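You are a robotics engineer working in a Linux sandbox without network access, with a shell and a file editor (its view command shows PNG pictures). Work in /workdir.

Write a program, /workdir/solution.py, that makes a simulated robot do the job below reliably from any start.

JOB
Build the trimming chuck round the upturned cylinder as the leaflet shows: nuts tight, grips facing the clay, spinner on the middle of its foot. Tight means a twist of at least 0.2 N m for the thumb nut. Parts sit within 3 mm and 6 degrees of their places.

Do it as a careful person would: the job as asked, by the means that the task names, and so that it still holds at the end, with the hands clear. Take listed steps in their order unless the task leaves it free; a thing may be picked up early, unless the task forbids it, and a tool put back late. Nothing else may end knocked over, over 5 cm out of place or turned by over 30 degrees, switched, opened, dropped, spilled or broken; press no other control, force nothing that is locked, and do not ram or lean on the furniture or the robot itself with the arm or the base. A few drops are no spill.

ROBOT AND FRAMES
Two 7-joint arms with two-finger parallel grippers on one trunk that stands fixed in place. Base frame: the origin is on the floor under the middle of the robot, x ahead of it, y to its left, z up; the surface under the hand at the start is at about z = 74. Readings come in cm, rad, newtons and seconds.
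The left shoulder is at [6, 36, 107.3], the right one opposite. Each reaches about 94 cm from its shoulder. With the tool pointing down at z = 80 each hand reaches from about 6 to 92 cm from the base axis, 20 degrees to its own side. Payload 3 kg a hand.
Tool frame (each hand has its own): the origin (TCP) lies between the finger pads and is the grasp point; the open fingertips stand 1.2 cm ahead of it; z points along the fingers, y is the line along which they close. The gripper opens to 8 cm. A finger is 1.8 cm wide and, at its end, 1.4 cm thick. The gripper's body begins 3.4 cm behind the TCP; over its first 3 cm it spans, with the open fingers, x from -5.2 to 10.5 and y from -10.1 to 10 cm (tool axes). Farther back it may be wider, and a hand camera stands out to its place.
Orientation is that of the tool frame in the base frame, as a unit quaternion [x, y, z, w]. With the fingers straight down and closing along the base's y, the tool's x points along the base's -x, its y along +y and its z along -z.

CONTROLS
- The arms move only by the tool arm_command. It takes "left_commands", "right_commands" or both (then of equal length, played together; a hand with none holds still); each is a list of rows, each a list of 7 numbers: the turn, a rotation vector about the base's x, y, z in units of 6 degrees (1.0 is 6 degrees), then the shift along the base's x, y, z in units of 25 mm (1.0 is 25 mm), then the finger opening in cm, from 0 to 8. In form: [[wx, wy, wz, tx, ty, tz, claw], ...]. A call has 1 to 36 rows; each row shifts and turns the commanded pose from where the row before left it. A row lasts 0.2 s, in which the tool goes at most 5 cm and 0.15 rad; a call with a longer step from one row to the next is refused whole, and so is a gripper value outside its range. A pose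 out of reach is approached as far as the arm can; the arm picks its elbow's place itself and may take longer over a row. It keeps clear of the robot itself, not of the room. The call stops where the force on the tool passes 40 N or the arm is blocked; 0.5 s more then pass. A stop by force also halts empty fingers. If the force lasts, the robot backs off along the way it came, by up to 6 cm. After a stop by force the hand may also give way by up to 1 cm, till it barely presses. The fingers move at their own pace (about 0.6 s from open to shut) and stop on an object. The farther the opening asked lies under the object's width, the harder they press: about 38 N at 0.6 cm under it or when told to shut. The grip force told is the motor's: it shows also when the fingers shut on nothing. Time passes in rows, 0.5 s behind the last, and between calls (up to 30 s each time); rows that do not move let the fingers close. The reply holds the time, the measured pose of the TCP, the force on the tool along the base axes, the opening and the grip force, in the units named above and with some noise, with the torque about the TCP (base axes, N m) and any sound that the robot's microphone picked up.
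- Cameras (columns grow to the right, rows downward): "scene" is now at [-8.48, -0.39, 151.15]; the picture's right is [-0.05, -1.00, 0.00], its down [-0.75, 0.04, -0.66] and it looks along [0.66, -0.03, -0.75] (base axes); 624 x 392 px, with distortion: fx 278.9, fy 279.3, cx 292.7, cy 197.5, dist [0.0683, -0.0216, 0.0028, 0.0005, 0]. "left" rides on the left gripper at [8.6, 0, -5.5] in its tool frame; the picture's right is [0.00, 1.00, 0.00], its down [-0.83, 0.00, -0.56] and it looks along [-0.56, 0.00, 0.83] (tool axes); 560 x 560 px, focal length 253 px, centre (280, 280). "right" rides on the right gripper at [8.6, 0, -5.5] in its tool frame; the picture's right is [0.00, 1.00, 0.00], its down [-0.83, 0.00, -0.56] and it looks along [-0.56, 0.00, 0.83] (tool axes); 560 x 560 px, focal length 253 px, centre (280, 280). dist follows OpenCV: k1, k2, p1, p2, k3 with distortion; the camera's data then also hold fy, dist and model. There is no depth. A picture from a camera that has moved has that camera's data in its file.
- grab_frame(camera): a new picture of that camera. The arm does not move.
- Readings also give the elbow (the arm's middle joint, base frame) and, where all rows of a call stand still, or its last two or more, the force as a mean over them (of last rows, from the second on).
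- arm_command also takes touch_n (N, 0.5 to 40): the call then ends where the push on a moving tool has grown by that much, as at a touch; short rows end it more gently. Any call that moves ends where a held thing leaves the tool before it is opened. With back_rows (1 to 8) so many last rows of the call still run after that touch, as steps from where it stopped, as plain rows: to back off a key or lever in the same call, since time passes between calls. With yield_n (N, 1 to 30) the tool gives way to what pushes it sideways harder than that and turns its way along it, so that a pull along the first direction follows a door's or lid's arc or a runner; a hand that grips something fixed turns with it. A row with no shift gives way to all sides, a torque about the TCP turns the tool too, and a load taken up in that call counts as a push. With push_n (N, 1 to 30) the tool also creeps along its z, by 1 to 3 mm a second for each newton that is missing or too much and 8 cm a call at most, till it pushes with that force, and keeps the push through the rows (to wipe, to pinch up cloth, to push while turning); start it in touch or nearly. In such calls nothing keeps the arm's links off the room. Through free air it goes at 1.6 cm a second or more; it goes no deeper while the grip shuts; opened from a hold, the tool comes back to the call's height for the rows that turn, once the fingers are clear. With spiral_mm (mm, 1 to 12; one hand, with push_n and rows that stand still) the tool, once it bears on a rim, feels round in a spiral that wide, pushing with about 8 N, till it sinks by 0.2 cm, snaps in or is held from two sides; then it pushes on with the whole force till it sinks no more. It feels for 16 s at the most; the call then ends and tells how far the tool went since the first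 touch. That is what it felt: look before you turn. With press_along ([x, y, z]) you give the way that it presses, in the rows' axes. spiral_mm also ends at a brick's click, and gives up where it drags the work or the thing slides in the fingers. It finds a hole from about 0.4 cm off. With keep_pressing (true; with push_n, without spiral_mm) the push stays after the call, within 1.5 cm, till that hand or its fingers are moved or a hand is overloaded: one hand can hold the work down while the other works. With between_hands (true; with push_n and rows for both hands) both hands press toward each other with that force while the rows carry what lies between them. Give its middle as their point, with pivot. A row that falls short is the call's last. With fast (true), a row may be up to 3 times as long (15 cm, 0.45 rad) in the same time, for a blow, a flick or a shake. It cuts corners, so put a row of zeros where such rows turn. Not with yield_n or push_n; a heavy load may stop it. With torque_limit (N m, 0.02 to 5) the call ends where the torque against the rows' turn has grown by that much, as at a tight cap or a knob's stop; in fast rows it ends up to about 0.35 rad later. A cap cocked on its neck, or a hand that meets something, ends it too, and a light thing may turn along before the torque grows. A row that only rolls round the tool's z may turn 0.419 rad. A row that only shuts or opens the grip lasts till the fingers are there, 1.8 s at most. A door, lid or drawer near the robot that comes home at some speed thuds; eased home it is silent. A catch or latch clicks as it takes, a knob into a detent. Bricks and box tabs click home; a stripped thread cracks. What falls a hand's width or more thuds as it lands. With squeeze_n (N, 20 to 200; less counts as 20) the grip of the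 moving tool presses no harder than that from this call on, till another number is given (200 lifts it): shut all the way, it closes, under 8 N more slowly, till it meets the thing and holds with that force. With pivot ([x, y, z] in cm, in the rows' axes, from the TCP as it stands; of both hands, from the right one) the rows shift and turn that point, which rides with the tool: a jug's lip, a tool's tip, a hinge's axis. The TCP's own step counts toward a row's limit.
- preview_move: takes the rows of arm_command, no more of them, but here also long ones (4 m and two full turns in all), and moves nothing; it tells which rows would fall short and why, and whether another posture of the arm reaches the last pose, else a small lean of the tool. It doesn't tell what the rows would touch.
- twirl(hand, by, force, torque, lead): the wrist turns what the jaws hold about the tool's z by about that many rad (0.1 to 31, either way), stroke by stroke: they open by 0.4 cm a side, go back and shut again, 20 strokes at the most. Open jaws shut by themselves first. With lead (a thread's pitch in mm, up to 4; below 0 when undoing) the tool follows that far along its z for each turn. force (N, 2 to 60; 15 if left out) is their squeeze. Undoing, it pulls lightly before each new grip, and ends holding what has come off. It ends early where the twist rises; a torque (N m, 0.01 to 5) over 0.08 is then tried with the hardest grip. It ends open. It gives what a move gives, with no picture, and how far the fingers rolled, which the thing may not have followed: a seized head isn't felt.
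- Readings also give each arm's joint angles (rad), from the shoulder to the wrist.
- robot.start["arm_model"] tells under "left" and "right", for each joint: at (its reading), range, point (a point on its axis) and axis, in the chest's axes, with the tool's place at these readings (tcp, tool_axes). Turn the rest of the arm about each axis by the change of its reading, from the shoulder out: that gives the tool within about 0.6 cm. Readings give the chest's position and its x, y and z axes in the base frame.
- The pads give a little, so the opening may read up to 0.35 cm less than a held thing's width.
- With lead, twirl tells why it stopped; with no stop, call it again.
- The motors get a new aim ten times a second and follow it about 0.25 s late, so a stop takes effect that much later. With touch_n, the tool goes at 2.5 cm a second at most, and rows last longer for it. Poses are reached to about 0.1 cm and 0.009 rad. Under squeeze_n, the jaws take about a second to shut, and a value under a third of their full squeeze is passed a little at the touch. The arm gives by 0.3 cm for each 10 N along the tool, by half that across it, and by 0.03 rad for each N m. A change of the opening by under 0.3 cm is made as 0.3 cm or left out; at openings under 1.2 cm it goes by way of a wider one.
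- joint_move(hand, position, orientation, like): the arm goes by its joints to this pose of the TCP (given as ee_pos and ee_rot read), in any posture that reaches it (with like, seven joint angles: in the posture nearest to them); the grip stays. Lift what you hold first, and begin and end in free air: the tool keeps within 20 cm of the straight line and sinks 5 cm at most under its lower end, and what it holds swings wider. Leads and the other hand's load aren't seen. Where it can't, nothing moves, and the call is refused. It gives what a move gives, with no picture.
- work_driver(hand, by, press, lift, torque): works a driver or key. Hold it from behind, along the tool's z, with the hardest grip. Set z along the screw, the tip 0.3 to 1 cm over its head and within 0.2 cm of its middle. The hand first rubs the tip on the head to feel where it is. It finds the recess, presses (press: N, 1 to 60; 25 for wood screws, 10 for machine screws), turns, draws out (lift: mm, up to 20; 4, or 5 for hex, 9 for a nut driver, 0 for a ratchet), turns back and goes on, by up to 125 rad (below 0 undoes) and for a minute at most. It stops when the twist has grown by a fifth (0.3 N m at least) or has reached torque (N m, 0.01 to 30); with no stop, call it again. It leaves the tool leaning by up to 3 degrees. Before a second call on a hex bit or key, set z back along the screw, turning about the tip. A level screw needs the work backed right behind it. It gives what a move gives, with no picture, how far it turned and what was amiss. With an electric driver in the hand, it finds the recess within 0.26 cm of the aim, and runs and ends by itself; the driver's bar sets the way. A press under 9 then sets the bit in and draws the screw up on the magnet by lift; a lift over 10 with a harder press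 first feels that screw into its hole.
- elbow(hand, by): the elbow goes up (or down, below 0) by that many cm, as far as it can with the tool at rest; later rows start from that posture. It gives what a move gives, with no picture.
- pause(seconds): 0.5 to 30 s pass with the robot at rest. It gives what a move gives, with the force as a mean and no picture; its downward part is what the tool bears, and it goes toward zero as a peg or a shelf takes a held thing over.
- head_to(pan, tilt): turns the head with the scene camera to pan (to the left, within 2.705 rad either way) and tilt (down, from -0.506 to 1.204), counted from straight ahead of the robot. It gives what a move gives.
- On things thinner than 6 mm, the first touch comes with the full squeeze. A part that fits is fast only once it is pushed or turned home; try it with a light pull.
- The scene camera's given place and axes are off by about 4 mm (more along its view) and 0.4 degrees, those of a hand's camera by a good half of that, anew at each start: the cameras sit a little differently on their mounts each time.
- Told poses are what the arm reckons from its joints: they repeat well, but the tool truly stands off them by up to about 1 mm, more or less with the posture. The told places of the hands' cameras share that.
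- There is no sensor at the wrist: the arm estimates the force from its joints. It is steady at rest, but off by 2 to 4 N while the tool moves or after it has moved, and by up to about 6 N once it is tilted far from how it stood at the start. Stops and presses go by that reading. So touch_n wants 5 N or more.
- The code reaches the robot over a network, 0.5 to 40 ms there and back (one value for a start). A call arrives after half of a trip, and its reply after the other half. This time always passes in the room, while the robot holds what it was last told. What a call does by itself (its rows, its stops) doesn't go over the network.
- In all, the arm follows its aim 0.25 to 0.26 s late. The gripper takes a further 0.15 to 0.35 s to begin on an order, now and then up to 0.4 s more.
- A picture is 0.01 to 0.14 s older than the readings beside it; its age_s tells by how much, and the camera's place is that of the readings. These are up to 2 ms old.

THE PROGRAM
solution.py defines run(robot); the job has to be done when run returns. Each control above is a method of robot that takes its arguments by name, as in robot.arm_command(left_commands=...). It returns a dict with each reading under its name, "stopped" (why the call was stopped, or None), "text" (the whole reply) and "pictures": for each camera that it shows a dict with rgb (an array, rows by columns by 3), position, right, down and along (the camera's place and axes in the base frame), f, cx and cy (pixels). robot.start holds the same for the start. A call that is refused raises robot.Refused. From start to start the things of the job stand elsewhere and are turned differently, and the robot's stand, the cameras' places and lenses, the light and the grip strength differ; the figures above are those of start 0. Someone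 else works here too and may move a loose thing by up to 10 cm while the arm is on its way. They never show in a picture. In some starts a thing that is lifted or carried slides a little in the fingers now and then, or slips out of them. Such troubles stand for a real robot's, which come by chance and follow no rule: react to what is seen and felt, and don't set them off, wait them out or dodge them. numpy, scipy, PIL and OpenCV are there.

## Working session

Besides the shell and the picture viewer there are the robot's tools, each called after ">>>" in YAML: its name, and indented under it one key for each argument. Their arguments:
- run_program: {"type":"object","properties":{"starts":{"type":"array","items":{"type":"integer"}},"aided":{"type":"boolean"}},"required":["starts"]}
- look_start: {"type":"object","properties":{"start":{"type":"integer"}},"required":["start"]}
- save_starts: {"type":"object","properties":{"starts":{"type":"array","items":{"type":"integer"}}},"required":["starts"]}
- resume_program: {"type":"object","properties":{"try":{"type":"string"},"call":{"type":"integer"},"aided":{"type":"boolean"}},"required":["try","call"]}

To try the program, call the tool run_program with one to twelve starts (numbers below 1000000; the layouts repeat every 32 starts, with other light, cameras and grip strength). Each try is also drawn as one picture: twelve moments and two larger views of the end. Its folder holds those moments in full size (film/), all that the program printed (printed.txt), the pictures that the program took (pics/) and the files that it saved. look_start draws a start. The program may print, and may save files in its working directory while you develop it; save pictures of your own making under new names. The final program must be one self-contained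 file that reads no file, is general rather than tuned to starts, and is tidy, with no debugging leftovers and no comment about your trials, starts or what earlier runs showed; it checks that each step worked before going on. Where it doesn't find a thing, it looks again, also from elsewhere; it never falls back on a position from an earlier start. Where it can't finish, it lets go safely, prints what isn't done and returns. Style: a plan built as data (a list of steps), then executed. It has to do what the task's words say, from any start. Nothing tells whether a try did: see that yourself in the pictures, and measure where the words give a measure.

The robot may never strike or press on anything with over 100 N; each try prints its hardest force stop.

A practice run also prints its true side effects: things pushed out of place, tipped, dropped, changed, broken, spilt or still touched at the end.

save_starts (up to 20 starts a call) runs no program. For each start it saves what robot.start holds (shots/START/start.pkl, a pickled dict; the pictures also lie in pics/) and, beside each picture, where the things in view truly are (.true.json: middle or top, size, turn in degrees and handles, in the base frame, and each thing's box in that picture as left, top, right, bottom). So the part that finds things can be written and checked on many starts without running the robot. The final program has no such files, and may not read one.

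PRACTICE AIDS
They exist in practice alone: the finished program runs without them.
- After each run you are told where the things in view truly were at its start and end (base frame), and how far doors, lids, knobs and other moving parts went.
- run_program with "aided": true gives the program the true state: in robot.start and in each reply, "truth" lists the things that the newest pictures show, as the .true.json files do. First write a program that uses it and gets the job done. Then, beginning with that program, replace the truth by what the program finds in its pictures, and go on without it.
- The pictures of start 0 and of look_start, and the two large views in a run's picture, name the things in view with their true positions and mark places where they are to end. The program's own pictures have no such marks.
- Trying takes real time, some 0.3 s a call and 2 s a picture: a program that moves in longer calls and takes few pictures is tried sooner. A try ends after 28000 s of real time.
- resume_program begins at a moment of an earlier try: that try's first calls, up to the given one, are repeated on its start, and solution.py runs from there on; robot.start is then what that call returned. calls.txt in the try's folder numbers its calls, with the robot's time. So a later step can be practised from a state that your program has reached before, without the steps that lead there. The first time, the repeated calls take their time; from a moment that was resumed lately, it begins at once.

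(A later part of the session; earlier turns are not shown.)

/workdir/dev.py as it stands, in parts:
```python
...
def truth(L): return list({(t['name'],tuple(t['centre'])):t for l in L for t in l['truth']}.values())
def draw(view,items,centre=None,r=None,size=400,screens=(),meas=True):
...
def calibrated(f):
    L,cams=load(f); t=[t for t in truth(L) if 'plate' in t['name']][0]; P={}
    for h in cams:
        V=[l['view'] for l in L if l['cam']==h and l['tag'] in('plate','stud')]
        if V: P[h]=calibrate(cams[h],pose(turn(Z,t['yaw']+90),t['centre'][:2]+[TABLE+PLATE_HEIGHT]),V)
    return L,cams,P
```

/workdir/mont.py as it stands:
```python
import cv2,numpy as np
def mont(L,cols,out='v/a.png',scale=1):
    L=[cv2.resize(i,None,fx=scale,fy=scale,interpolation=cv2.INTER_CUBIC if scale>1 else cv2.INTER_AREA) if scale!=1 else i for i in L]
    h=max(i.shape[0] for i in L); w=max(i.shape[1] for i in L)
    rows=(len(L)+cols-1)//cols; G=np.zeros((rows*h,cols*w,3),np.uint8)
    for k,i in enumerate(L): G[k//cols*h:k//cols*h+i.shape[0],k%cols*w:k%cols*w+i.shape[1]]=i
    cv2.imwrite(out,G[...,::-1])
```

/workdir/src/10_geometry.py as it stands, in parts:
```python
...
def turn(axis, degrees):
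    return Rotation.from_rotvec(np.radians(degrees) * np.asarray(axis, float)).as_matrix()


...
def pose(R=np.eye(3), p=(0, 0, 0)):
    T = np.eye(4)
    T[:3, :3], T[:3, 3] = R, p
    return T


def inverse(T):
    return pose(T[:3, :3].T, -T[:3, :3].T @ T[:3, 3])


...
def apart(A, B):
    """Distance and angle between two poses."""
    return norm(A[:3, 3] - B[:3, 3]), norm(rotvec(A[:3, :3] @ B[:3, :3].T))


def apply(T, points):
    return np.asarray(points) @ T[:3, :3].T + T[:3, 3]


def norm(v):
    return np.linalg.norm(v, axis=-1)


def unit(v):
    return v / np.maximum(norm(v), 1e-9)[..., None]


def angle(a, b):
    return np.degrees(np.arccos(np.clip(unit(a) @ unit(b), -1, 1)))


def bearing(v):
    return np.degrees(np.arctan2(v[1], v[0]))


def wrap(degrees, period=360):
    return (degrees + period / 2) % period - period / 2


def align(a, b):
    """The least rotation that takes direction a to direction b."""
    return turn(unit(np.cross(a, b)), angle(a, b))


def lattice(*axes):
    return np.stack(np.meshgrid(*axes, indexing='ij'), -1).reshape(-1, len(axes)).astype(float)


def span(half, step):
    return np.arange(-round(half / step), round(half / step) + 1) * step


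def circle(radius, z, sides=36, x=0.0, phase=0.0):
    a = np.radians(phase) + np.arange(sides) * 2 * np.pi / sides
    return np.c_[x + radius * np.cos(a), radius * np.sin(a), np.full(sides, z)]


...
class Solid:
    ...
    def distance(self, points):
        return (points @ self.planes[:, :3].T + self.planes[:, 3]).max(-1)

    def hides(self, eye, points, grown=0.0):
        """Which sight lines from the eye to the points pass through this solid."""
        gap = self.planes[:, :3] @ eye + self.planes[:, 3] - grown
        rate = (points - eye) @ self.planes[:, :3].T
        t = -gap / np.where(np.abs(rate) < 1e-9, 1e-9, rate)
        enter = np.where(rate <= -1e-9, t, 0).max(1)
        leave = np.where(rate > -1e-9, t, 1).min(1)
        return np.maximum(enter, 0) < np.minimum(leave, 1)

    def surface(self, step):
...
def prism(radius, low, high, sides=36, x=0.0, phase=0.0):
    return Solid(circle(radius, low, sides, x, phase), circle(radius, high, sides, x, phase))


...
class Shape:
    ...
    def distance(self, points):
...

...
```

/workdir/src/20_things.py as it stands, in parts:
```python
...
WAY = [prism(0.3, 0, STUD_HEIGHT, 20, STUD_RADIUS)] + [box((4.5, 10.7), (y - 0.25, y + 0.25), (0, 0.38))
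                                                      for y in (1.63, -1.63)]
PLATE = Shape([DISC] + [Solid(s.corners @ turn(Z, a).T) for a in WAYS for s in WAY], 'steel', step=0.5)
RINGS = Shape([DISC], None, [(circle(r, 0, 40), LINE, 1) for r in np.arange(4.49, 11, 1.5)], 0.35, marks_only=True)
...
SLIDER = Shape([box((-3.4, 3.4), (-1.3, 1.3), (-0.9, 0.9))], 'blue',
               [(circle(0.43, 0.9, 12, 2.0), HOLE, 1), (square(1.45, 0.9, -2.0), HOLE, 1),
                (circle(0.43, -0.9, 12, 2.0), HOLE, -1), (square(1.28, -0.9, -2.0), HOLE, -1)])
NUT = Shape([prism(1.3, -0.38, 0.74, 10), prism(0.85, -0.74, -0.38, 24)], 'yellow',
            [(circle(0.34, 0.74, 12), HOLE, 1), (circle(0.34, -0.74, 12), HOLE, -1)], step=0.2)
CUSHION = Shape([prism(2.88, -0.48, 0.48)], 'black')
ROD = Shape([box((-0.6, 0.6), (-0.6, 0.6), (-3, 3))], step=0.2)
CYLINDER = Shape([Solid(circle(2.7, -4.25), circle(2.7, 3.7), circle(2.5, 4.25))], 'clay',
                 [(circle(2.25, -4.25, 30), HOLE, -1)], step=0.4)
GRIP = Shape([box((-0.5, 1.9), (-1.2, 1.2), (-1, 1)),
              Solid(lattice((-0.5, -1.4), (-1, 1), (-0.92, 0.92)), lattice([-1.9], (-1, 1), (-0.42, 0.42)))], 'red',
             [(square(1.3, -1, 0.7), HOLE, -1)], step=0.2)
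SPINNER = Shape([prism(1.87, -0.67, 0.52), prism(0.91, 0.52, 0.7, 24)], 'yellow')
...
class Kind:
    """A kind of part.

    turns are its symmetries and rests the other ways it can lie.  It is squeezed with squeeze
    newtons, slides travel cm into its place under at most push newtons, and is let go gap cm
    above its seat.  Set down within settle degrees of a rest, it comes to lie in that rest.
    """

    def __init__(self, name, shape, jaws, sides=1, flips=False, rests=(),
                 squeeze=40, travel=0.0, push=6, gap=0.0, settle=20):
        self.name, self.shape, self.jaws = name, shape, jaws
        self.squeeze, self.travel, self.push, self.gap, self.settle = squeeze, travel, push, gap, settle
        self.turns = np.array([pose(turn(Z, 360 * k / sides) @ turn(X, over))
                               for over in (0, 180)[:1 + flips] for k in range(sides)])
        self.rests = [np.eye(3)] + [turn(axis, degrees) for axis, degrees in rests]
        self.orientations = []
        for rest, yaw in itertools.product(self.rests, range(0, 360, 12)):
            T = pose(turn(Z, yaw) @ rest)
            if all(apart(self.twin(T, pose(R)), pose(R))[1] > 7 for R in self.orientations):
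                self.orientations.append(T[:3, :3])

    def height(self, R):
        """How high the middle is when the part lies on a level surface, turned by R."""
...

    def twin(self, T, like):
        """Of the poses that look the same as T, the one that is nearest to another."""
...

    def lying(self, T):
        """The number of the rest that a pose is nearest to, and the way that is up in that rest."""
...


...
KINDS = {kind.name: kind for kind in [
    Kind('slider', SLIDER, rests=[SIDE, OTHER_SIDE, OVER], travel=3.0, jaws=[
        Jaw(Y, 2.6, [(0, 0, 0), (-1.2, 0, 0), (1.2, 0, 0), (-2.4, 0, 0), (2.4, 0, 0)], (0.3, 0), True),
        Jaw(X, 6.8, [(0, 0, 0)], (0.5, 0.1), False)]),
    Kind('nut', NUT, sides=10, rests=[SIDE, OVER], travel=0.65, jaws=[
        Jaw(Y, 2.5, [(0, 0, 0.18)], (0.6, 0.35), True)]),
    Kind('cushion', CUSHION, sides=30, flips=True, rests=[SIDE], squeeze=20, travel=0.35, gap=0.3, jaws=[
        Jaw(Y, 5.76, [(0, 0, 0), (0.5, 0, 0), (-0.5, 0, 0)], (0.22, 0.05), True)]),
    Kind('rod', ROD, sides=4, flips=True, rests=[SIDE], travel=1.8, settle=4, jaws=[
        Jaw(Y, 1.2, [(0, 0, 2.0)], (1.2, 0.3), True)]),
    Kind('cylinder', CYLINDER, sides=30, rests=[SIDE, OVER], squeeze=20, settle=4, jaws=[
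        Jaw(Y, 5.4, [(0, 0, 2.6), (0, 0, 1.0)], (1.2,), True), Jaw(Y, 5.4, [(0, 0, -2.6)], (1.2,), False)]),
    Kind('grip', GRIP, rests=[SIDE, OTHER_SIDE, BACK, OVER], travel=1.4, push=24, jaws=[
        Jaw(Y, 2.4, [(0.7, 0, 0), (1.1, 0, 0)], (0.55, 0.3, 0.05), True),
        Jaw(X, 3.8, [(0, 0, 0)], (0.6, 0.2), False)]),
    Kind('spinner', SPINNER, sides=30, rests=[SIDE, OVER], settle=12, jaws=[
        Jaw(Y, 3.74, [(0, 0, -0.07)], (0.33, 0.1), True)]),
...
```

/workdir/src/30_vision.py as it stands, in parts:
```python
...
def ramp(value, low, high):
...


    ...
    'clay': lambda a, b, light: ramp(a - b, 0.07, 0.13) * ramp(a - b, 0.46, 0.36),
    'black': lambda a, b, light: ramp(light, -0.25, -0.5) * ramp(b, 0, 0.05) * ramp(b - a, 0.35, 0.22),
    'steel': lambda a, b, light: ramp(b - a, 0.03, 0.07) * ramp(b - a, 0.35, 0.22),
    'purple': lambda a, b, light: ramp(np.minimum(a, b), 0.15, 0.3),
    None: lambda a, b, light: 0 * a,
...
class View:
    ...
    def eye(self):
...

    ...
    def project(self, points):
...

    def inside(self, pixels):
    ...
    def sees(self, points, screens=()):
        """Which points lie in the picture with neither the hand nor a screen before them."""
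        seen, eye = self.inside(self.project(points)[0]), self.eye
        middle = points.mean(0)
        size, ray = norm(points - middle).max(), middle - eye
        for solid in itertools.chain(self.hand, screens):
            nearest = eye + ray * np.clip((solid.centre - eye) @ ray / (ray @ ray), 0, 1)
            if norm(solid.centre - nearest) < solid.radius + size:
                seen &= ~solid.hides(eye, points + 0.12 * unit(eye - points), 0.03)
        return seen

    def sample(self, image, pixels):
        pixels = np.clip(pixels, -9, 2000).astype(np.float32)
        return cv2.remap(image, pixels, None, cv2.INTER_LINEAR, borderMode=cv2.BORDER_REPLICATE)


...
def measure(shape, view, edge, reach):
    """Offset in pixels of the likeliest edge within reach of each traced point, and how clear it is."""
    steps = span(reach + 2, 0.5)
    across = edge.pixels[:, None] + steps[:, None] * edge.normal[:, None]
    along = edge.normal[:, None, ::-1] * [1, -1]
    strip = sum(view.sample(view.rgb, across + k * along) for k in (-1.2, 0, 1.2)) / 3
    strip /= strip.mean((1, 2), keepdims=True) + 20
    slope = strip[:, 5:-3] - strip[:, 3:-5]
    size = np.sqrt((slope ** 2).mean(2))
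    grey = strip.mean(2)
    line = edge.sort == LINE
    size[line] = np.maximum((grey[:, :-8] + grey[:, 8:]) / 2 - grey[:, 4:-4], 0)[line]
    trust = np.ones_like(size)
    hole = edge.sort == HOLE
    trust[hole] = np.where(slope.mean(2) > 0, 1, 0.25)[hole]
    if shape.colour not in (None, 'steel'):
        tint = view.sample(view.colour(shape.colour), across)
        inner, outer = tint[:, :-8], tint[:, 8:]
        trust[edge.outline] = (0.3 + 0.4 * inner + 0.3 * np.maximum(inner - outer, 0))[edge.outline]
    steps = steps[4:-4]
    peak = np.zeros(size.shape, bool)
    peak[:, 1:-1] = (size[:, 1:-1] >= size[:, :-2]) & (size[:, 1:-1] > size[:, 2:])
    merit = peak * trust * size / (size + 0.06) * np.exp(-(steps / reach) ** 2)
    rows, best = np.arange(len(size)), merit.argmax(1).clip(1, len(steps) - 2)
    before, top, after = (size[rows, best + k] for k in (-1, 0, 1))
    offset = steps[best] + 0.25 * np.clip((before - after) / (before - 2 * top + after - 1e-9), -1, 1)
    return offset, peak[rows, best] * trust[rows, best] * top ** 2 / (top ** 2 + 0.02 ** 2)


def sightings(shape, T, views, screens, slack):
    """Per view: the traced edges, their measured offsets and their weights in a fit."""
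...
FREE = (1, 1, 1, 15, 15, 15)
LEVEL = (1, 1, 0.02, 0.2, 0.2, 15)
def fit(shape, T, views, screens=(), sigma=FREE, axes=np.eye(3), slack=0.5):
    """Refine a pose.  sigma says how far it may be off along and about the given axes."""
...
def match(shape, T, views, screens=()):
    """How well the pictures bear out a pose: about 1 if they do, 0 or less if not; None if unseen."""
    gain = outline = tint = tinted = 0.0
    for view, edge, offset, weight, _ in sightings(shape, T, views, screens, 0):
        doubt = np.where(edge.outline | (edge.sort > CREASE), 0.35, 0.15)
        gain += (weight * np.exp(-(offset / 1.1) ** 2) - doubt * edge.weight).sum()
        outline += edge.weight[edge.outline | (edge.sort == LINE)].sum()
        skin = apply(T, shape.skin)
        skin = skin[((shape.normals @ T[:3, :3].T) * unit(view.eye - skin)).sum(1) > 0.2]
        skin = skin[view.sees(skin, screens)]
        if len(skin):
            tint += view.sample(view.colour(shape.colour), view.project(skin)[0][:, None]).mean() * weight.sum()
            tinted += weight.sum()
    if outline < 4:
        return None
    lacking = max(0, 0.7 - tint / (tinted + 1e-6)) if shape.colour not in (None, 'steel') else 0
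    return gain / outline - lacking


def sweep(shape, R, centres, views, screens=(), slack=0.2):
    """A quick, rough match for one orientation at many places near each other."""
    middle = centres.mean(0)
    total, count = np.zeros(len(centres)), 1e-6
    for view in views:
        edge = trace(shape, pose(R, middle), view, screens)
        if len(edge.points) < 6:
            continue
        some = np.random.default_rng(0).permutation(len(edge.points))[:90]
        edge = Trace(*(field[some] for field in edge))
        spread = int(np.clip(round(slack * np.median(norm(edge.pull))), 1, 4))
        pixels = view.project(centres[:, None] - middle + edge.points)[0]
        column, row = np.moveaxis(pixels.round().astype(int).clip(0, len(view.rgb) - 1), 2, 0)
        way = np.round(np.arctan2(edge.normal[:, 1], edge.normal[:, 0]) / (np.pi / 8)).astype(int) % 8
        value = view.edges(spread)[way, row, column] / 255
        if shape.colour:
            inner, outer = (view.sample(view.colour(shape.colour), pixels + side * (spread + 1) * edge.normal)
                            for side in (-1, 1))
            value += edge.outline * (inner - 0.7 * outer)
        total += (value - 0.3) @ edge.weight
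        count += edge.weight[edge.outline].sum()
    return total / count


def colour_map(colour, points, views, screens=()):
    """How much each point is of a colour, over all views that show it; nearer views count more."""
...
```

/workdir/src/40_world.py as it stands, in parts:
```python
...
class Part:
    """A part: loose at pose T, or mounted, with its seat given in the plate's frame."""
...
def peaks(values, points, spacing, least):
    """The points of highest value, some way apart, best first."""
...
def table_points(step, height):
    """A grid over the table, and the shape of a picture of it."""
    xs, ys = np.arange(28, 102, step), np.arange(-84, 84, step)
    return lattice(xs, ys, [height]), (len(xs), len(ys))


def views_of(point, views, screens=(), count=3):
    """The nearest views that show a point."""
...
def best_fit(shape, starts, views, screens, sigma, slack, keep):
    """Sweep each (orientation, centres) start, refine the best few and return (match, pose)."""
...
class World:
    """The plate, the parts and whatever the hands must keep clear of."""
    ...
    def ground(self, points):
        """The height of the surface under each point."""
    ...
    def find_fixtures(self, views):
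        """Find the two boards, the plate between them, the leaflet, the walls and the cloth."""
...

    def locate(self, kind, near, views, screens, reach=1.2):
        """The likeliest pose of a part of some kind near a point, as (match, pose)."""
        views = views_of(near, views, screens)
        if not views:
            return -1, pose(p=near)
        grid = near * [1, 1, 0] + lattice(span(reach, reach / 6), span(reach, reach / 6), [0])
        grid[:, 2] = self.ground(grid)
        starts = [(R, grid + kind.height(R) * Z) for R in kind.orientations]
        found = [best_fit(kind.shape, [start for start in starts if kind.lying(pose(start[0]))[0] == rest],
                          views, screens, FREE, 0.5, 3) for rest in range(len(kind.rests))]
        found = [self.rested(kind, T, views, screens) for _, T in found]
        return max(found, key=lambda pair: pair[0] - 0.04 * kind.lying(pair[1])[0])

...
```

View /workdir/v/a.png

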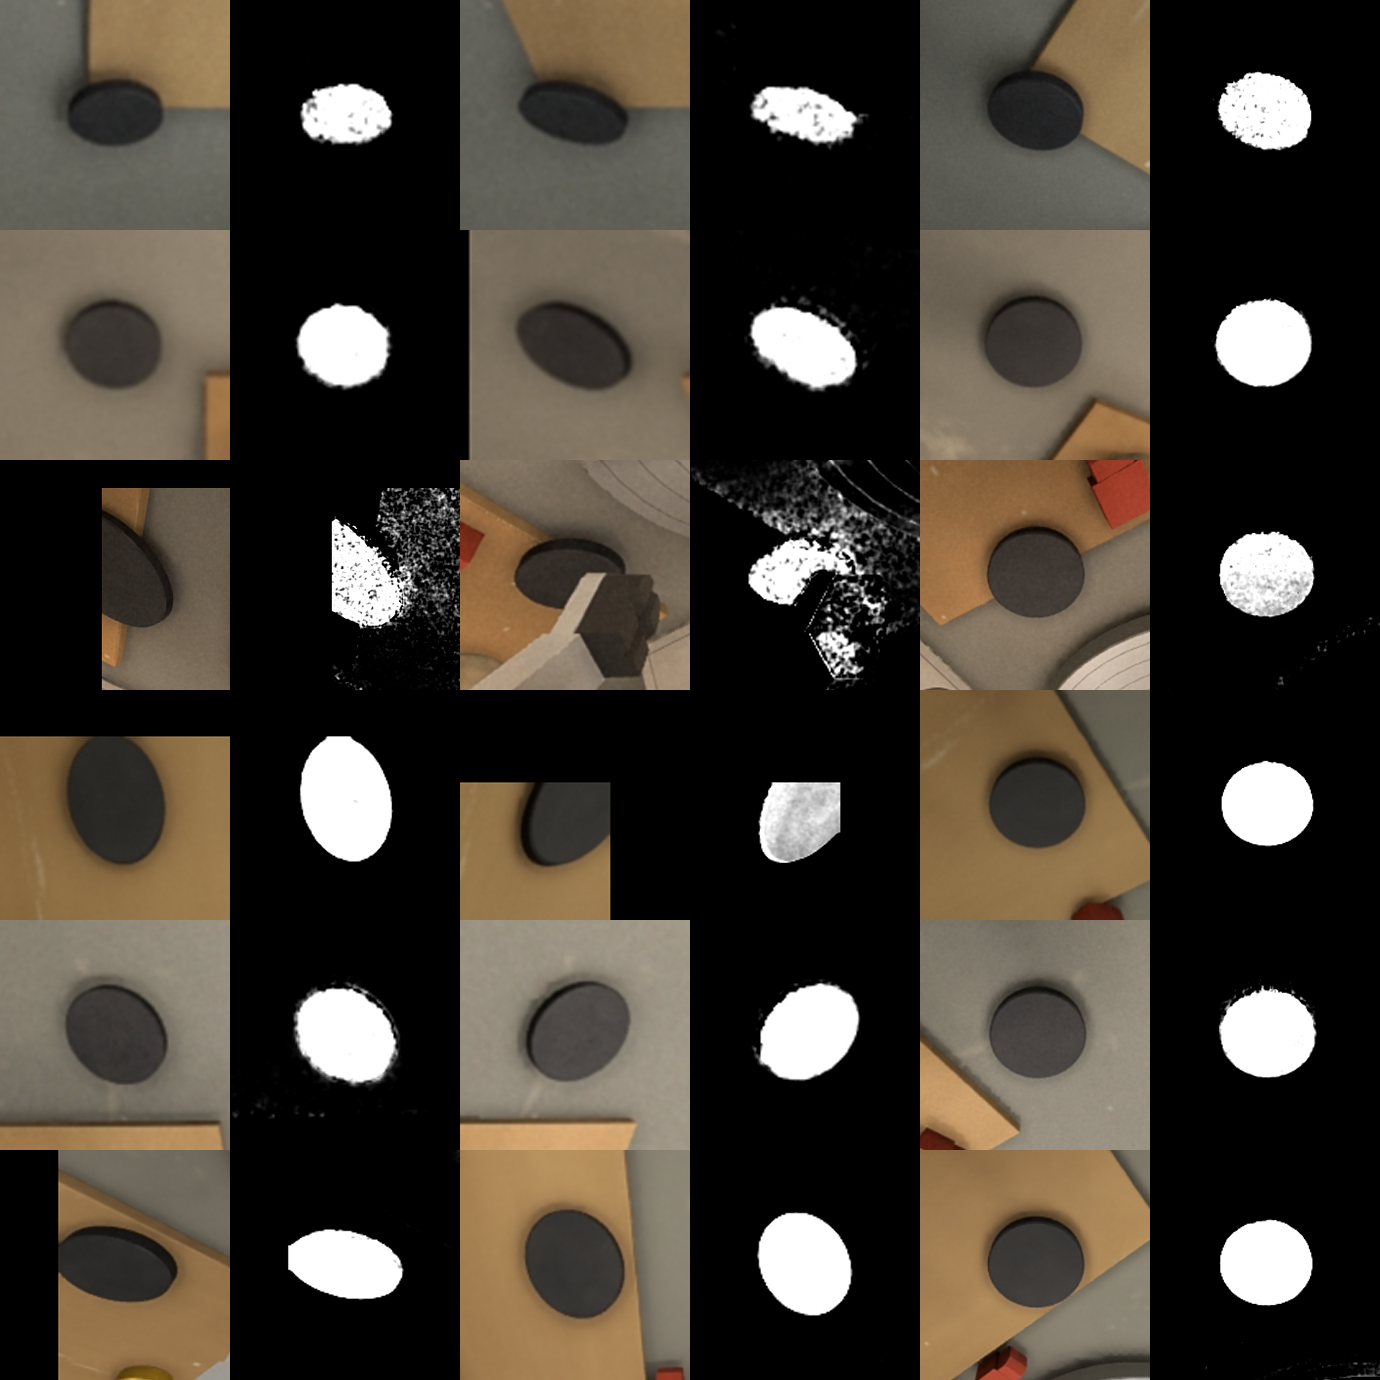

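```bash
cd /workdir; cat > t12.py <<'E'
exec(open('dev.py').read())
ims=[]
for name in ('cushion','cylinder'):
  kind=KINDS[name]
  for s in (1,4,5,7):
    L,cams,P=calibrated(f'runs/012_start{s}/log.pkl')
    t=[t for t in truth(L) if name in t['name']][0]; c=np.array(t['centre'])
    vs=[l['view'] for l in L if name in l['tag']]
    w=World(); g,T=w.locate(kind,c,vs,[]) if False else (0,0)
    T=fit(kind.shape,pose(turn(Z,t['yaw']+90)@turn(X,-t['tilt']) if t['tilt'] else np.eye(3),c),vs)
    print(name,s,T[:3,3]-c,angle(T[:3,2],Z),match(kind.shape,T,vs))
    for v,e,off,wt,r in sightings(kind.shape,T,vs[-1:],(),0):
        print('  outline off',np.median(off[e.outline]).round(2),off[e.outline].std().round(2),'clear',(wt/e.weight)[e.outline].mean().round(2),'crease',np.median(off[~e.outline]).round(2),(wt/e.weight)[~e.outline].mean().round(2))
    v=vs[-1]; im=draw(v,[(kind.shape,T)],c,4.0 if name=='cushion' else 6,400); ims.append((255*(im/255.)**.6).astype(np.uint8))
mont(ims,4)
E
rm -f v/a.png; python3 t12.py
```

```text
cushion 1 [-0.09 -0.06 -0.1 ] 6.953169838888139 0.3288839891761755
  outline off -0.23 0.9 clear 0.69 crease -0.14 0.79
cushion 4 [-0.06  0.12 -0.08] 2.364702615879486 0.3758118275754026
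  outline off 0.04 0.18 clear 0.57 crease -0.18 0.99
cushion 5 [-0.08  0.13 -0.08] 2.2390801889531287 0.6430375184872459
  outline off 0.29 0.23 clear 0.83 crease 0.01 0.99
cushion 7 [ 0.01  0.06 -0.12] 2.359698353586754 0.47787401020356074
  outline off 0.33 0.29 clear 0.65 crease -0.02 0.99
cylinder 1 [ 0.02 -0.07  0.14] 0.41865221257686885 0.6624238803628937
  outline off -0.12 0.4 clear 0.77 crease 0.0 0.97
cylinder 4 [-0.3   0.23  0.08] 92.46765482819595 -0.2824005231622375
  outline off -0.01 0.88 clear 0.14 crease nan nan
cylinder 5 [0.01 0.08 0.11] 0.5920995873057943 0.6063838208227341
  outline off -0.27 0.42 clear 0.7 crease 0.26 0.99
cylinder 7 [-0.02 -0.01  0.01] 0.22319865815236853 0.8001705561323958
  outline off 0.04 0.31 clear 0.91 crease 0.12 0.94
numpy/_core/fromnumeric.py:3860: RuntimeWarning: Mean of empty slice.
  return _methods._mean(a, axis=axis, dtype=dtype,
numpy/_core/_methods.py:144: RuntimeWarning: invalid value encountered in scalar divide
  ret = ret.dtype.type(ret / rcount)
/workdir/t12.py:13: RuntimeWarning: Mean of empty slice.
  print('  outline off',np.median(off[e.outline]).round(2),off[e.outline].std().round(2),'clear',(wt/e.weight)[e.outline].mean().round(2),'crease',np.median(off[~e.outline]).round(2),(wt/e.weight)[~e.outline].mean().round(2))
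```

View /workdir/v/a.png

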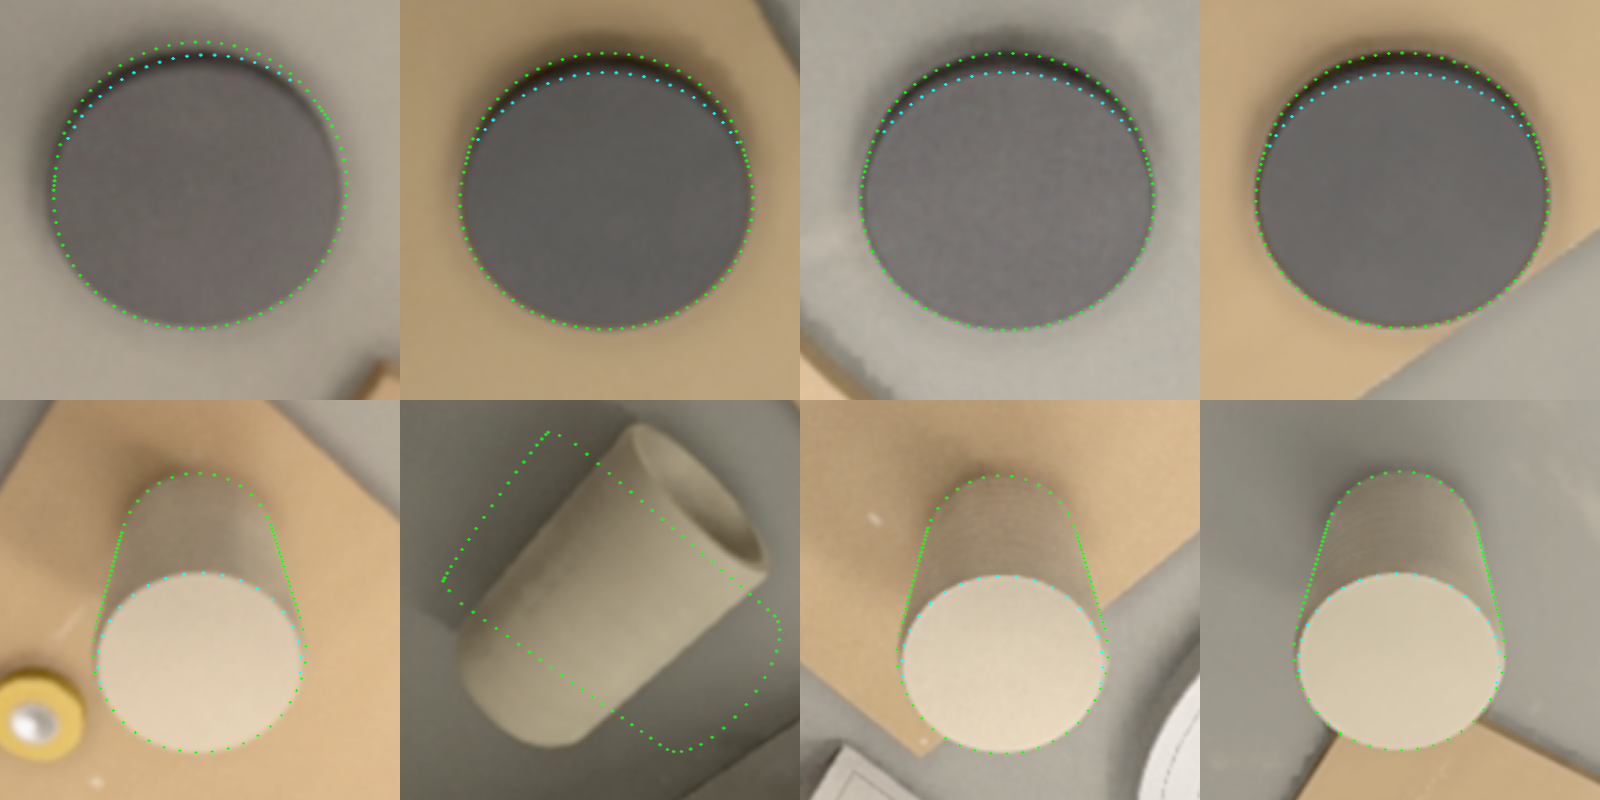

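```bash
cd /workdir; python3 - <<'E'
s=open('src/40_world.py').read()
i=s.index('    def locate(')
s=s[:i]+'''    def locate(self, kind, near, views, screens, reach=1.5):
        """The likeliest pose of a part of some kind near a point, as (match, pose)."""
        views = views_of(near, views, screens)
        if not views:
            return -1, pose(p=near)
        grid = near * [1, 1, 0] + lattice(span(reach, 0.25), span(reach, 0.25), [0])
        around = circle(kind.shape.radius, 0, 24)
        heights = self.ground(near + around)
        stances = [(np.eye(3), grid + self.ground(grid)[:, None] * Z)]
        if np.ptp(heights) > 0:
            edge = unit(np.cross((heights - heights.mean()) @ around, Z))
            stances += [(turn(edge, tilt), grid + heights.min() * Z) for tilt in (12, 24)]
        found = []
        for rest, orientations in enumerate(kind.orientations):
            starts = [(tilt @ R, feet + kind.height(tilt @ R) * Z)
                      for tilt, feet in stances[:1 if rest else None] for R in orientations]
            found.append(self.rested(kind, best_fit(kind.shape, starts, views, screens, FREE, 0.5, 3)[1], views, screens))
        return max(found, key=lambda pair: pair[0] - 0.04 * kind.lying(pair[1])[0])

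    def rested(self, kind, T, views, screens):
        """Refine a pose: level on its surface, unless the pictures clearly show it otherwise."""
        T = fit(kind.shape, T, views, screens)
        under = self.ground(apply(T, kind.shape.corners))
        R = align(kind.lying(T)[1], Z) @ T[:3, :3]
        level = fit(kind.shape, pose(R, [*T[:2, 3], under.max() + kind.height(R)]), views, screens, LEVEL)
        good, tilted = (match(kind.shape, guess, views, screens) or -1 for guess in (level, T))
        tilted -= 0.05 if np.ptp(under) > 0 else 0.2
        return (good, level) if good > tilted else (tilted, T)

    def spots(self, kind, views, screens):
        """Where a part of some kind may be: by its colour, or by its outline if it has none."""
        points, shape = table_points(0.5 if kind.shape.colour else 5, 0)
        points[:, 2] = self.ground(points) + kind.height(np.eye(3))
        if kind.shape.colour:
            tint = colour_map(kind.shape.colour, points, views, screens).reshape(shape)
            size = 2 * int(1.2 * kind.shape.radius) + 1
            values = (cv2.blur(tint, (size, size)) - cv2.blur(tint, (3 * size + 2,) * 2)).ravel()
        else:
            values = np.zeros(len(points))
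            for k, middle in enumerate(points):
                near = views_of(middle, views, screens, 2)
                tile = middle * [1, 1, 0] + lattice(span(2.5, 0.25), span(2.5, 0.25), [0])
                tile[:, 2] = self.ground(tile)
                for R in itertools.chain(*kind.orientations) if near else ():
                    scores = sweep(kind.shape, R, tile + kind.height(R) * Z, near, screens)
                    if scores.max() > values[k]:
                        values[k], points[k] = scores.max(), tile[scores.argmax()] + kind.height(R) * Z
        for solid in self.walls + self.cloth:
            values[solid.distance(points) < 0.8] = 0
        return peaks(values, points, 2.2, 0.12)

    def search(self, kind, views):
        """Look in the views for the parts of a kind that are missing.  Returns how many still are."""
        missing = kind.count - sum(part.kind is kind for part in self.parts)
        screens, found = self.screens(), []
        spots = (spot for spot in self.spots(kind, views, screens) if not self.taken(spot, 0.4))
        for spot in itertools.islice(spots, 3 * missing + 3 if missing else 0):
            if any(good > kind.clear and kind.shape.distance(apply(inverse(T), spot)) < 0.5 for good, T in found):
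                continue
            found.append(self.locate(kind, spot, views, screens))
        for good, T in sorted(found, key=first, reverse=True):
            if missing and good > kind.clear and not self.taken(T[:3, 3], 0.4):
                self.parts.append(Part(kind, T))
                missing -= 1
        return missing

    def taken(self, point, margin):
        return any(part.kind.shape.distance(apply(inverse(part.T), point)) < margin for part in self.parts)

'''
s=s.replace("np.arange(28, 102, step)","np.arange(31, 102, step)")
open('src/40_world.py','w').write(s)
s=open('src/20_things.py').read()
s=s.replace('''        self.orientations = []
        for rest, yaw in itertools.product(self.rests, range(0, 360, 12)):
            T = pose(turn(Z, yaw) @ rest)
            if all(apart(self.twin(T, pose(R)), pose(R))[1] > 7 for R in self.orientations):
                self.orientations.append(T[:3, :3])
''','''        self.orientations = [[] for _ in self.rests]
        for (rest, kept), yaw in itertools.product(zip(self.rests, self.orientations), range(0, 360, 12)):
            T = pose(turn(Z, yaw) @ rest)
            if all(apart(self.twin(T, pose(R)), pose(R))[1] > 7 for R in kept):
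                kept.append(T[:3, :3])
''')
s=s.replace('''    def __init__(self, name, shape, jaws, sides=1, flips=False, rests=(),
                 squeeze=40, travel=0.0, push=6, gap=0.0, settle=20):
        self.name, self.shape, self.jaws = name, shape, jaws
''','''    def __init__(self, name, count, shape, jaws, sides=1, flips=False, rests=(), clear=0.35,
                 squeeze=40, travel=0.0, push=6, gap=0.0, settle=20):
        self.name, self.count, self.shape, self.jaws, self.clear = name, count, shape, jaws, clear
''')
s=s.replace("'slider', SLIDER,","'slider', 3, SLIDER,").replace("'nut', NUT,","'nut', 3, NUT, clear=0.4,").replace("'cushion', CUSHION,","'cushion', 1, CUSHION, clear=0.15,").replace("'rod', ROD,","'rod', 3, ROD, clear=0.1,").replace("'cylinder', CYLINDER,","'cylinder', 1, CYLINDER, clear=0.2,").replace("'grip', GRIP,","'grip', 3, GRIP,").replace("'spinner', SPINNER,","'spinner', 1, SPINNER,")
s=s.replace("prism(2.88, -0.48, 0.48)","prism(2.86, -0.5, 0.5)")
s=s.replace("turns are its symmetries and rests the other ways it can lie.  It is squeezed with squeeze\n    newtons,","turns are its symmetries, rests the ways it can lie, and a match over clear counts as seeing\n    it.  It is squeezed with squeeze newtons,")
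open('src/20_things.py','w').write(s)
s=open('src/30_vision.py').read()
s=s.replace("""ramp(light, -0.25, -0.5) * ramp(b, 0, 0.05) * ramp(b - a, 0.35, 0.22),""","""ramp(light, -0.25, -0.5) * ramp(b - 0.25 * np.minimum(light + 0.7, 0), -0.02, 0.04)
    * ramp(np.abs(b - a), 0.35, 0.22),""")
s=s.replace("""    'steel': lambda a, b, light: ramp(b - a, 0.03, 0.07) * ramp(b - a, 0.35, 0.22),\n""","")
s=s.replace("if shape.colour not in (None, 'steel'):","if shape.colour:").replace("if shape.colour not in (None, 'steel') else","if shape.colour else")
open('src/30_vision.py','w').write(s)
s=open('src/20_things.py').read()
s=s.replace("for s in WAY], 'steel', step=0.5)","for s in WAY], step=0.5)")
open('src/20_things.py','w').write(s)
E
cat > t10.py <<'E'
exec(open('dev.py').read())
for s in [int(a) for a in sys.argv[1:]]:
    L,cams,P=calibrated(f'runs/012_start{s}/log.pkl'); V=[l['view'] for l in L if l['tag'] in('survey','plate')]
    w=World(); w.find_fixtures(V); TR=truth(L); t0=time.time()
    w.parts=[Part(KINDS['rod'],T) for T in w.slots]
    for name in 'cylinder slider grip cushion spinner nut'.split(): 
        m=w.search(KINDS[name],V)
        if m: print('MISSING',name,m)
    print(s,f'{time.time()-t0:.0f}s')
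    for p in w.parts:
        name=p.kind.name; T=p.T
        t=min([t for t in TR if name in t['name']],key=lambda t:norm(T[:3,3]-t['centre']))
        f=lambda T: f"d{norm(T[:3,3]-t['centre']):.2f} T{angle(T[:3,2],Z):.0f}/{t['tilt']}"+(f" y{wrap(bearing(T[:,0])-t['yaw']):.0f}" if name in('slider','grip','rod') else '')
        vs=[l['view'] for l in L if l['tag']==f"close {t['name']} {t['centre']}"]
        g,T2=w.locate(p.kind,T[:3,3],vs,w.screens(p)); g1,T1=w.locate(p.kind,T[:3,3],vs[:1],w.screens(p))
        print(f"  {name:8} {match(p.kind.shape,T,views_of(T[:3,3],V,w.screens(p)),w.screens(p)):.2f} {f(T):22} one {g1:.2f} {f(T1):22} close {g:.2f} {f(T2)}")
E
python3 t10.py 0 1 3 > v/o1 & python3 t10.py 4 5 7 > v/o2; wait; cat v/o1 v/o2
```

```text
0 120s
  rod      0.45 d0.07 T0/0 y90         one 0.34 d2.46 T90/0 y89        close 0.34 d2.46 T90/0 y89
  rod      0.57 d0.07 T0/0 y90         one 0.29 d0.03 T0/0 y89         close 0.29 d0.03 T0/0 y89
  rod      0.63 d0.08 T0/0 y90         one 0.41 d0.04 T0/0 y93         close 0.41 d0.04 T0/0 y93
  cylinder 0.36 d0.12 T0/0             one 0.72 d0.11 T0/0             close 0.60 d0.10 T0/0
  slider   0.91 d0.12 T0/0 y0          one 1.05 d0.13 T0/0 y0          close 0.71 d0.12 T0/0 y0
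  slider   0.85 d0.10 T8/9 y0          one 0.80 d0.10 T8/9 y1          close 0.77 d0.07 T9/9 y0
  slider   0.74 d0.06 T0/0 y0          one 0.65 d0.09 T0/0 y0          close 0.61 d0.08 T0/0 y0
  grip     0.85 d0.10 T0/0 y0          one 0.84 d0.07 T0/0 y1          close 0.79 d0.09 T0/0 y1
  grip     0.76 d0.08 T0/0 y-1         one 0.79 d0.02 T0/0 y1          close 0.72 d0.02 T0/0 y1
  grip     0.54 d0.13 T0/0 y-3         one 0.76 d0.09 T0/0 y-2         close 0.65 d0.07 T0/0 y-1
  cushion  0.66 d0.17 T18/19           one 0.73 d0.07 T20/19           close 0.52 d0.13 T18/19
  spinner  0.91 d0.02 T0/0             one 0.92 d0.02 T0/0             close 0.94 d0.04 T0/0
  nut      0.87 d0.06 T0/0             one 0.98 d0.12 T0/0             close 0.80 d0.10 T0/0
  nut      0.74 d0.06 T0/0             one 0.93 d0.09 T0/0             close 0.79 d0.09 T0/0
  nut      0.61 d0.13 T19/18           one 0.87 d0.30 T16/18           close 0.84 d0.15 T17/18
1 114s
  rod      0.15 d0.07 T0/0 y90         one 0.38 d2.52 T90/0 y91        close 0.38 d2.52 T90/0 y91
  rod      0.52 d0.05 T0/0 y90         one 0.33 d3.34 T90/0 y-90       close 0.33 d3.34 T90/0 y-90
  rod      0.50 d0.05 T0/0 y90         one 0.37 d0.26 T0/0 y-177       close 0.37 d0.26 T0/0 y-177
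  cylinder 0.26 d0.14 T0/0             one 0.67 d0.12 T0/0             close 0.63 d0.11 T0/0
  slider   0.93 d0.08 T0/0 y-0         one 0.74 d0.20 T1/0 y-0         close 0.79 d0.06 T0/0 y-0
  slider   0.83 d0.14 T0/0 y0          one 0.58 d0.22 T0/0 y0          close 0.55 d0.14 T0/0 y0
  slider   0.63 d0.19 T1/0 y0          one 0.67 d0.20 T0/0 y0          close 0.64 d0.08 T0/0 y0
  grip     0.65 d0.10 T16/19 y-1       one 0.71 d0.43 T20/19 y1        close 0.61 d0.12 T18/19 y1
  grip     0.58 d0.15 T19/19 y1        one 0.59 d0.24 T16/19 y-1       close 0.55 d0.18 T18/19 y0
  grip     0.50 d0.13 T27/26 y0        one 0.82 d0.27 T26/26 y1        close 0.73 d0.09 T26/26 y0
  cushion  0.54 d0.08 T0/0             one 0.67 d0.11 T0/0             close 0.65 d0.11 T0/0
  spinner  0.68 d0.05 T0/0             one 0.99 d0.06 T0/0             close 0.87 d0.05 T0/0
  nut      0.88 d0.11 T0/0             one 0.96 d0.15 T0/0             close 0.86 d0.12 T0/0
  nut      0.80 d0.08 T0/0             one 1.01 d0.14 T0/0             close 0.84 d0.11 T0/0
  nut      0.64 d0.06 T0/0             one 1.00 d0.04 T0/0             close 0.83 d0.05 T0/0
3 115s
  rod      0.50 d0.03 T0/0 y90         one 0.58 d0.09 T0/0 y179        close 0.58 d0.09 T0/0 y179
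  rod      0.45 d0.02 T0/0 y90         one 0.38 d0.18 T0/0 y-179       close 0.38 d0.18 T0/0 y-179
  rod      0.46 d0.01 T0/0 y90         one 0.46 d2.44 T91/0 y-90       close 0.46 d2.44 T91/0 y-90
  cylinder 0.42 d0.10 T0/0             one 0.73 d0.11 T0/0             close 0.68 d0.11 T0/0
  slider   0.96 d0.08 T0/0 y1          one 0.87 d0.07 T0/0 y1          close 0.82 d0.08 T0/0 y1
  slider   0.76 d0.03 T0/0 y0          one 0.73 d0.05 T0/0 y0          close 0.76 d0.04 T0/0 y0
  slider   0.70 d0.06 T0/0 y0          one 0.92 d0.03 T0/0 y0          close 0.98 d0.04 T0/0 y0
  grip     0.97 d0.12 T0/0 y1          one 0.85 d0.09 T0/0 y-0         close 0.89 d0.08 T0/0 y-0
  grip     0.86 d0.11 T0/0 y0          one 0.92 d0.24 T3/0 y-0         close 0.85 d0.08 T0/0 y-1
  grip     0.59 d0.06 T0/0 y-2         one 0.82 d0.07 T0/0 y-0         close 0.86 d0.07 T0/0 y0
  cushion  0.31 d0.20 T0/0             one 0.57 d0.03 T3/0             close 0.56 d0.12 T2/0
  spinner  0.87 d0.03 T0/0             one 0.91 d0.09 T0/0             close 0.89 d0.09 T0/0
  nut      0.98 d0.04 T0/0             one 1.03 d0.05 T0/0             close 0.98 d0.05 T0/0
  nut      0.93 d0.09 T0/0             one 1.02 d0.05 T0/0             close 0.96 d0.06 T0/0
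  nut      0.84 d0.09 T0/0             one 0.92 d0.10 T0/0             close 0.90 d0.09 T0/0
4 126s
  rod      0.26 d0.09 T0/0 y90         one 0.46 d2.82 T90/0 y90        close 0.46 d2.82 T90/0 y90
  rod      0.33 d0.08 T0/0 y90         one 0.23 d1.44 T102/0 y-177     close 0.23 d1.44 T102/0 y-177
  rod      0.21 d0.07 T0/0 y90         one 0.38 d0.16 T0/0 y-179       close 0.38 d0.16 T0/0 y-179
  cylinder 0.40 d0.17 T90/90           one 0.30 d0.11 T90/90           close 0.33 d0.09 T90/90
  slider   0.64 d0.10 T0/0 y0          one 0.99 d0.01 T0/0 y0          close 0.86 d0.02 T0/0 y0
  slider   0.64 d0.14 T0/0 y-0         one 0.63 d0.13 T0/0 y0          close 0.67 d0.12 T0/0 y0
  slider   0.60 d0.06 T0/0 y-0         one 0.65 d0.05 T0/0 y-0         close 0.65 d0.04 T0/0 y-0
  grip     0.88 d0.11 T0/0 y0          one 0.75 d0.14 T0/0 y0          close 0.75 d0.10 T0/0 y-0
  grip     0.64 d0.14 T0/0 y0          one 0.46 d0.15 T0/0 y0          close 0.60 d0.13 T0/0 y1
  grip     0.34 d0.18 T22/21 y-2       one 0.84 d0.32 T20/21 y0        close 0.68 d0.16 T20/21 y0
  cushion  0.41 d0.13 T0/0             one 0.50 d0.17 T0/0             close 0.43 d0.14 T0/0
  spinner  1.00 d0.23 T2/0             one 0.87 d0.24 T0/0             close 0.78 d0.18 T0/0
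  nut      0.94 d0.15 T0/0             one 1.00 d0.09 T0/0             close 0.94 d0.09 T0/0
  nut      0.81 d0.09 T0/0             one 1.00 d0.04 T0/0             close 0.96 d0.04 T0/0
  nut      0.71 d0.20 T0/0             one 0.95 d0.04 T0/0             close 0.83 d0.05 T0/0
5 109s
  rod      0.44 d0.02 T0/0 y90         one 0.36 d0.18 T0/0 y89         close 0.36 d0.18 T0/0 y89
  rod      0.67 d0.02 T0/0 y90         one 0.37 d0.12 T0/0 y90         close 0.37 d0.12 T0/0 y90
  rod      0.63 d0.03 T0/0 y90         one 0.43 d2.53 T90/0 y103       close 0.43 d2.53 T90/0 y103
  cylinder 0.35 d0.14 T0/0             one 0.65 d0.12 T0/0             close 0.57 d0.12 T0/0
  slider   0.94 d0.02 T0/0 y-0         one 0.88 d0.04 T0/0 y-0         close 0.92 d0.04 T0/0 y-0
  slider   0.85 d0.24 T13/13 y0        one 0.98 d0.16 T12/13 y1        close 0.85 d0.09 T13/13 y0
  slider   0.66 d0.02 T0/0 y0          one 0.60 d0.06 T0/0 y0          close 0.69 d0.05 T0/0 y0
  grip     0.66 d0.11 T0/0 y-2         one 0.84 d0.12 T2/0 y-1         close 0.77 d0.13 T1/0 y-1
  grip     0.63 d0.15 T0/0 y1          one 0.77 d0.25 T2/0 y-0         close 0.78 d0.07 T0/0 y-1
  grip     0.58 d0.03 T0/0 y0          one 0.62 d0.11 T0/0 y-0         close 0.72 d0.10 T0/0 y0
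  cushion  0.60 d0.12 T0/0             one 0.72 d0.18 T0/0             close 0.69 d0.16 T0/0
  spinner  0.58 d0.22 T0/0             one 1.00 d0.17 T0/0             close 0.91 d0.13 T0/0
  nut      0.89 d0.05 T0/0             one 1.01 d0.04 T0/0             close 1.00 d0.05 T0/0
  nut      0.84 d0.04 T90/90           one 0.92 d0.05 T90/90           close 0.96 d0.04 T90/90
  nut      0.69 d0.04 T0/0             one 1.02 d0.04 T0/0             close 0.82 d0.04 T0/0
7 118s
  rod      0.33 d0.04 T0/0 y90         one 0.40 d2.50 T90/0 y89        close 0.40 d2.50 T90/0 y89
  rod      0.64 d0.05 T0/0 y90         one 0.43 d0.17 T0/0 y179        close 0.43 d0.17 T0/0 y179
  rod      0.64 d0.07 T0/0 y90         one 0.54 d0.21 T0/0 y92         close 0.54 d0.21 T0/0 y92
  cylinder 0.45 d0.17 T0/0             one 0.79 d0.05 T0/0             close 0.77 d0.05 T0/0
  slider   0.96 d0.08 T0/0 y-0         one 0.95 d0.07 T0/0 y-0         close 0.77 d0.06 T0/0 y-0
  slider   0.89 d0.03 T0/0 y0          one 0.88 d0.06 T0/0 y0          close 0.87 d0.05 T0/0 y0
  slider   0.87 d0.12 T0/0 y0          one 0.76 d0.09 T0/0 y0          close 0.90 d0.11 T0/0 y1
  grip     0.67 d0.17 T0/0 y1          one 0.95 d0.14 T2/0 y0          close 0.85 d0.01 T0/0 y-0
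  grip     0.66 d0.07 T90/90 y1        one 0.68 d0.02 T90/90 y1        close 0.76 d0.01 T90/90 y1
  grip     0.64 d0.07 T0/0 y2          one 0.68 d0.03 T0/0 y-1         close 0.76 d0.01 T0/0 y-0
  cushion  0.51 d0.06 T0/0             one 0.68 d0.09 T0/0             close 0.58 d0.08 T0/0
  spinner  0.61 d0.23 T0/0             one 1.03 d0.09 T0/0             close 0.94 d0.09 T0/0
  nut      1.08 d0.17 T0/0             one 1.06 d0.16 T0/0             close 0.97 d0.11 T0/0
  nut      0.84 d0.07 T0/0             one 0.98 d0.09 T0/0             close 1.00 d0.09 T0/0
  nut      0.78 d0.15 T0/0             one 0.99 d0.14 T0/0             close 0.73 d0.11 T0/0
```

```bash
cd /workdir; python3 - <<'E'
s=open('src/10_geometry.py').read()
s=s.replace('''        gap = self.planes[:, :3] @ eye + self.planes[:, 3] - grown
        rate = (points - eye) @ self.planes[:, :3].T
        t = -gap / np.where(np.abs(rate) < 1e-9, 1e-9, rate)
        enter = np.where(rate <= -1e-9, t, 0).max(1)
        leave = np.where(rate > -1e-9, t, 1).min(1)
        return np.maximum(enter, 0) < np.minimum(leave, 1)
''','''        gap = self.planes[:, :3] @ eye + self.planes[:, 3] - grown
        rate = self.planes[:, :3] @ (points - eye).T + 1e-12
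        t = -gap[:, None] / rate
        return np.where(rate < 0, t, 0).max(0, initial=0) < np.where(rate > 0, t, 1).min(0, initial=1)
''')
s=s.replace('''        return (points @ self.planes[:, :3].T + self.planes[:, 3]).max(-1)
''','''        return np.transpose(points @ self.planes[:, :3].T + self.planes[:, 3]).copy().max(0)
''')
open('src/10_geometry.py','w').write(s)
s=open('src/30_vision.py').read()
i=s.index('        seen, eye = self.inside'); j=s.index('    def sample')
s=s[:i]+'''        seen, eye = self.inside(self.project(points)[0]), self.eye
        rays = unit(points - eye)
        solids = self.hand + list(screens)
        offsets = np.array([solid.centre for solid in solids]) - eye
        radii = np.array([solid.radius for solid in solids])
        square_tangents = (offsets ** 2).sum(1) - radii ** 2
        grazed = offsets @ rays.T > np.where(square_tangents > 0, np.sqrt(np.abs(square_tangents)), -1e9)[:, None]
        for k in np.flatnonzero(grazed.any(1)):
            some = seen & grazed[k]
            seen[some] = ~solids[k].hides(eye, points[some] - 0.12 * rays[some], 0.03)
        return seen

'''+s[j:]
open('src/30_vision.py','w').write(s)
E
python3 t13.py | cut -c1-150 | head -22
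```

```text
cylinder 0 2.3702893257141113
slider 0 6.903061151504517
grip 0 13.798075914382935
cushion 0 0.9244000911712646
spinner 0 3.6648428440093994
nut 0 3.154123067855835
Sat Dec 26 13:02:55 2026    v/prof

         9859499 function calls (9859248 primitive calls) in 30.815 seconds

   Ordered by: internal time
   List reduced from 252 to 12 due to restriction <12>

   ncalls  tottime  percall  cumtime  percall filename:lineno(function)
   455483    3.159    0.000    3.159    0.000 {method 'reduce' of 'numpy.ufunc' objects}
    15553    2.595    0.000   11.119    0.001 /workdir/src/30_vision.py:108(trace)
     2366    2.379    0.001   12.468    0.005 /workdir/src/30_vision.py:219(sweep)
    39742    1.960    0.000    3.636    0.000 /workdir/src/30_vision.py:78(project)
    51531    1.857    0.000    1.857    0.000 {remap}
     9675    1.797    0.000    5.707    0.001 /workdir/src/30_vision.py:135(measure)
    68649    1.692    0.000    2.135    0.000 /workdir/src/10_geometry.py:132(hides)
    99388    1.482    0.000    1.499    0.000 /workdir/src/10_geometry.py:59(apply)
```

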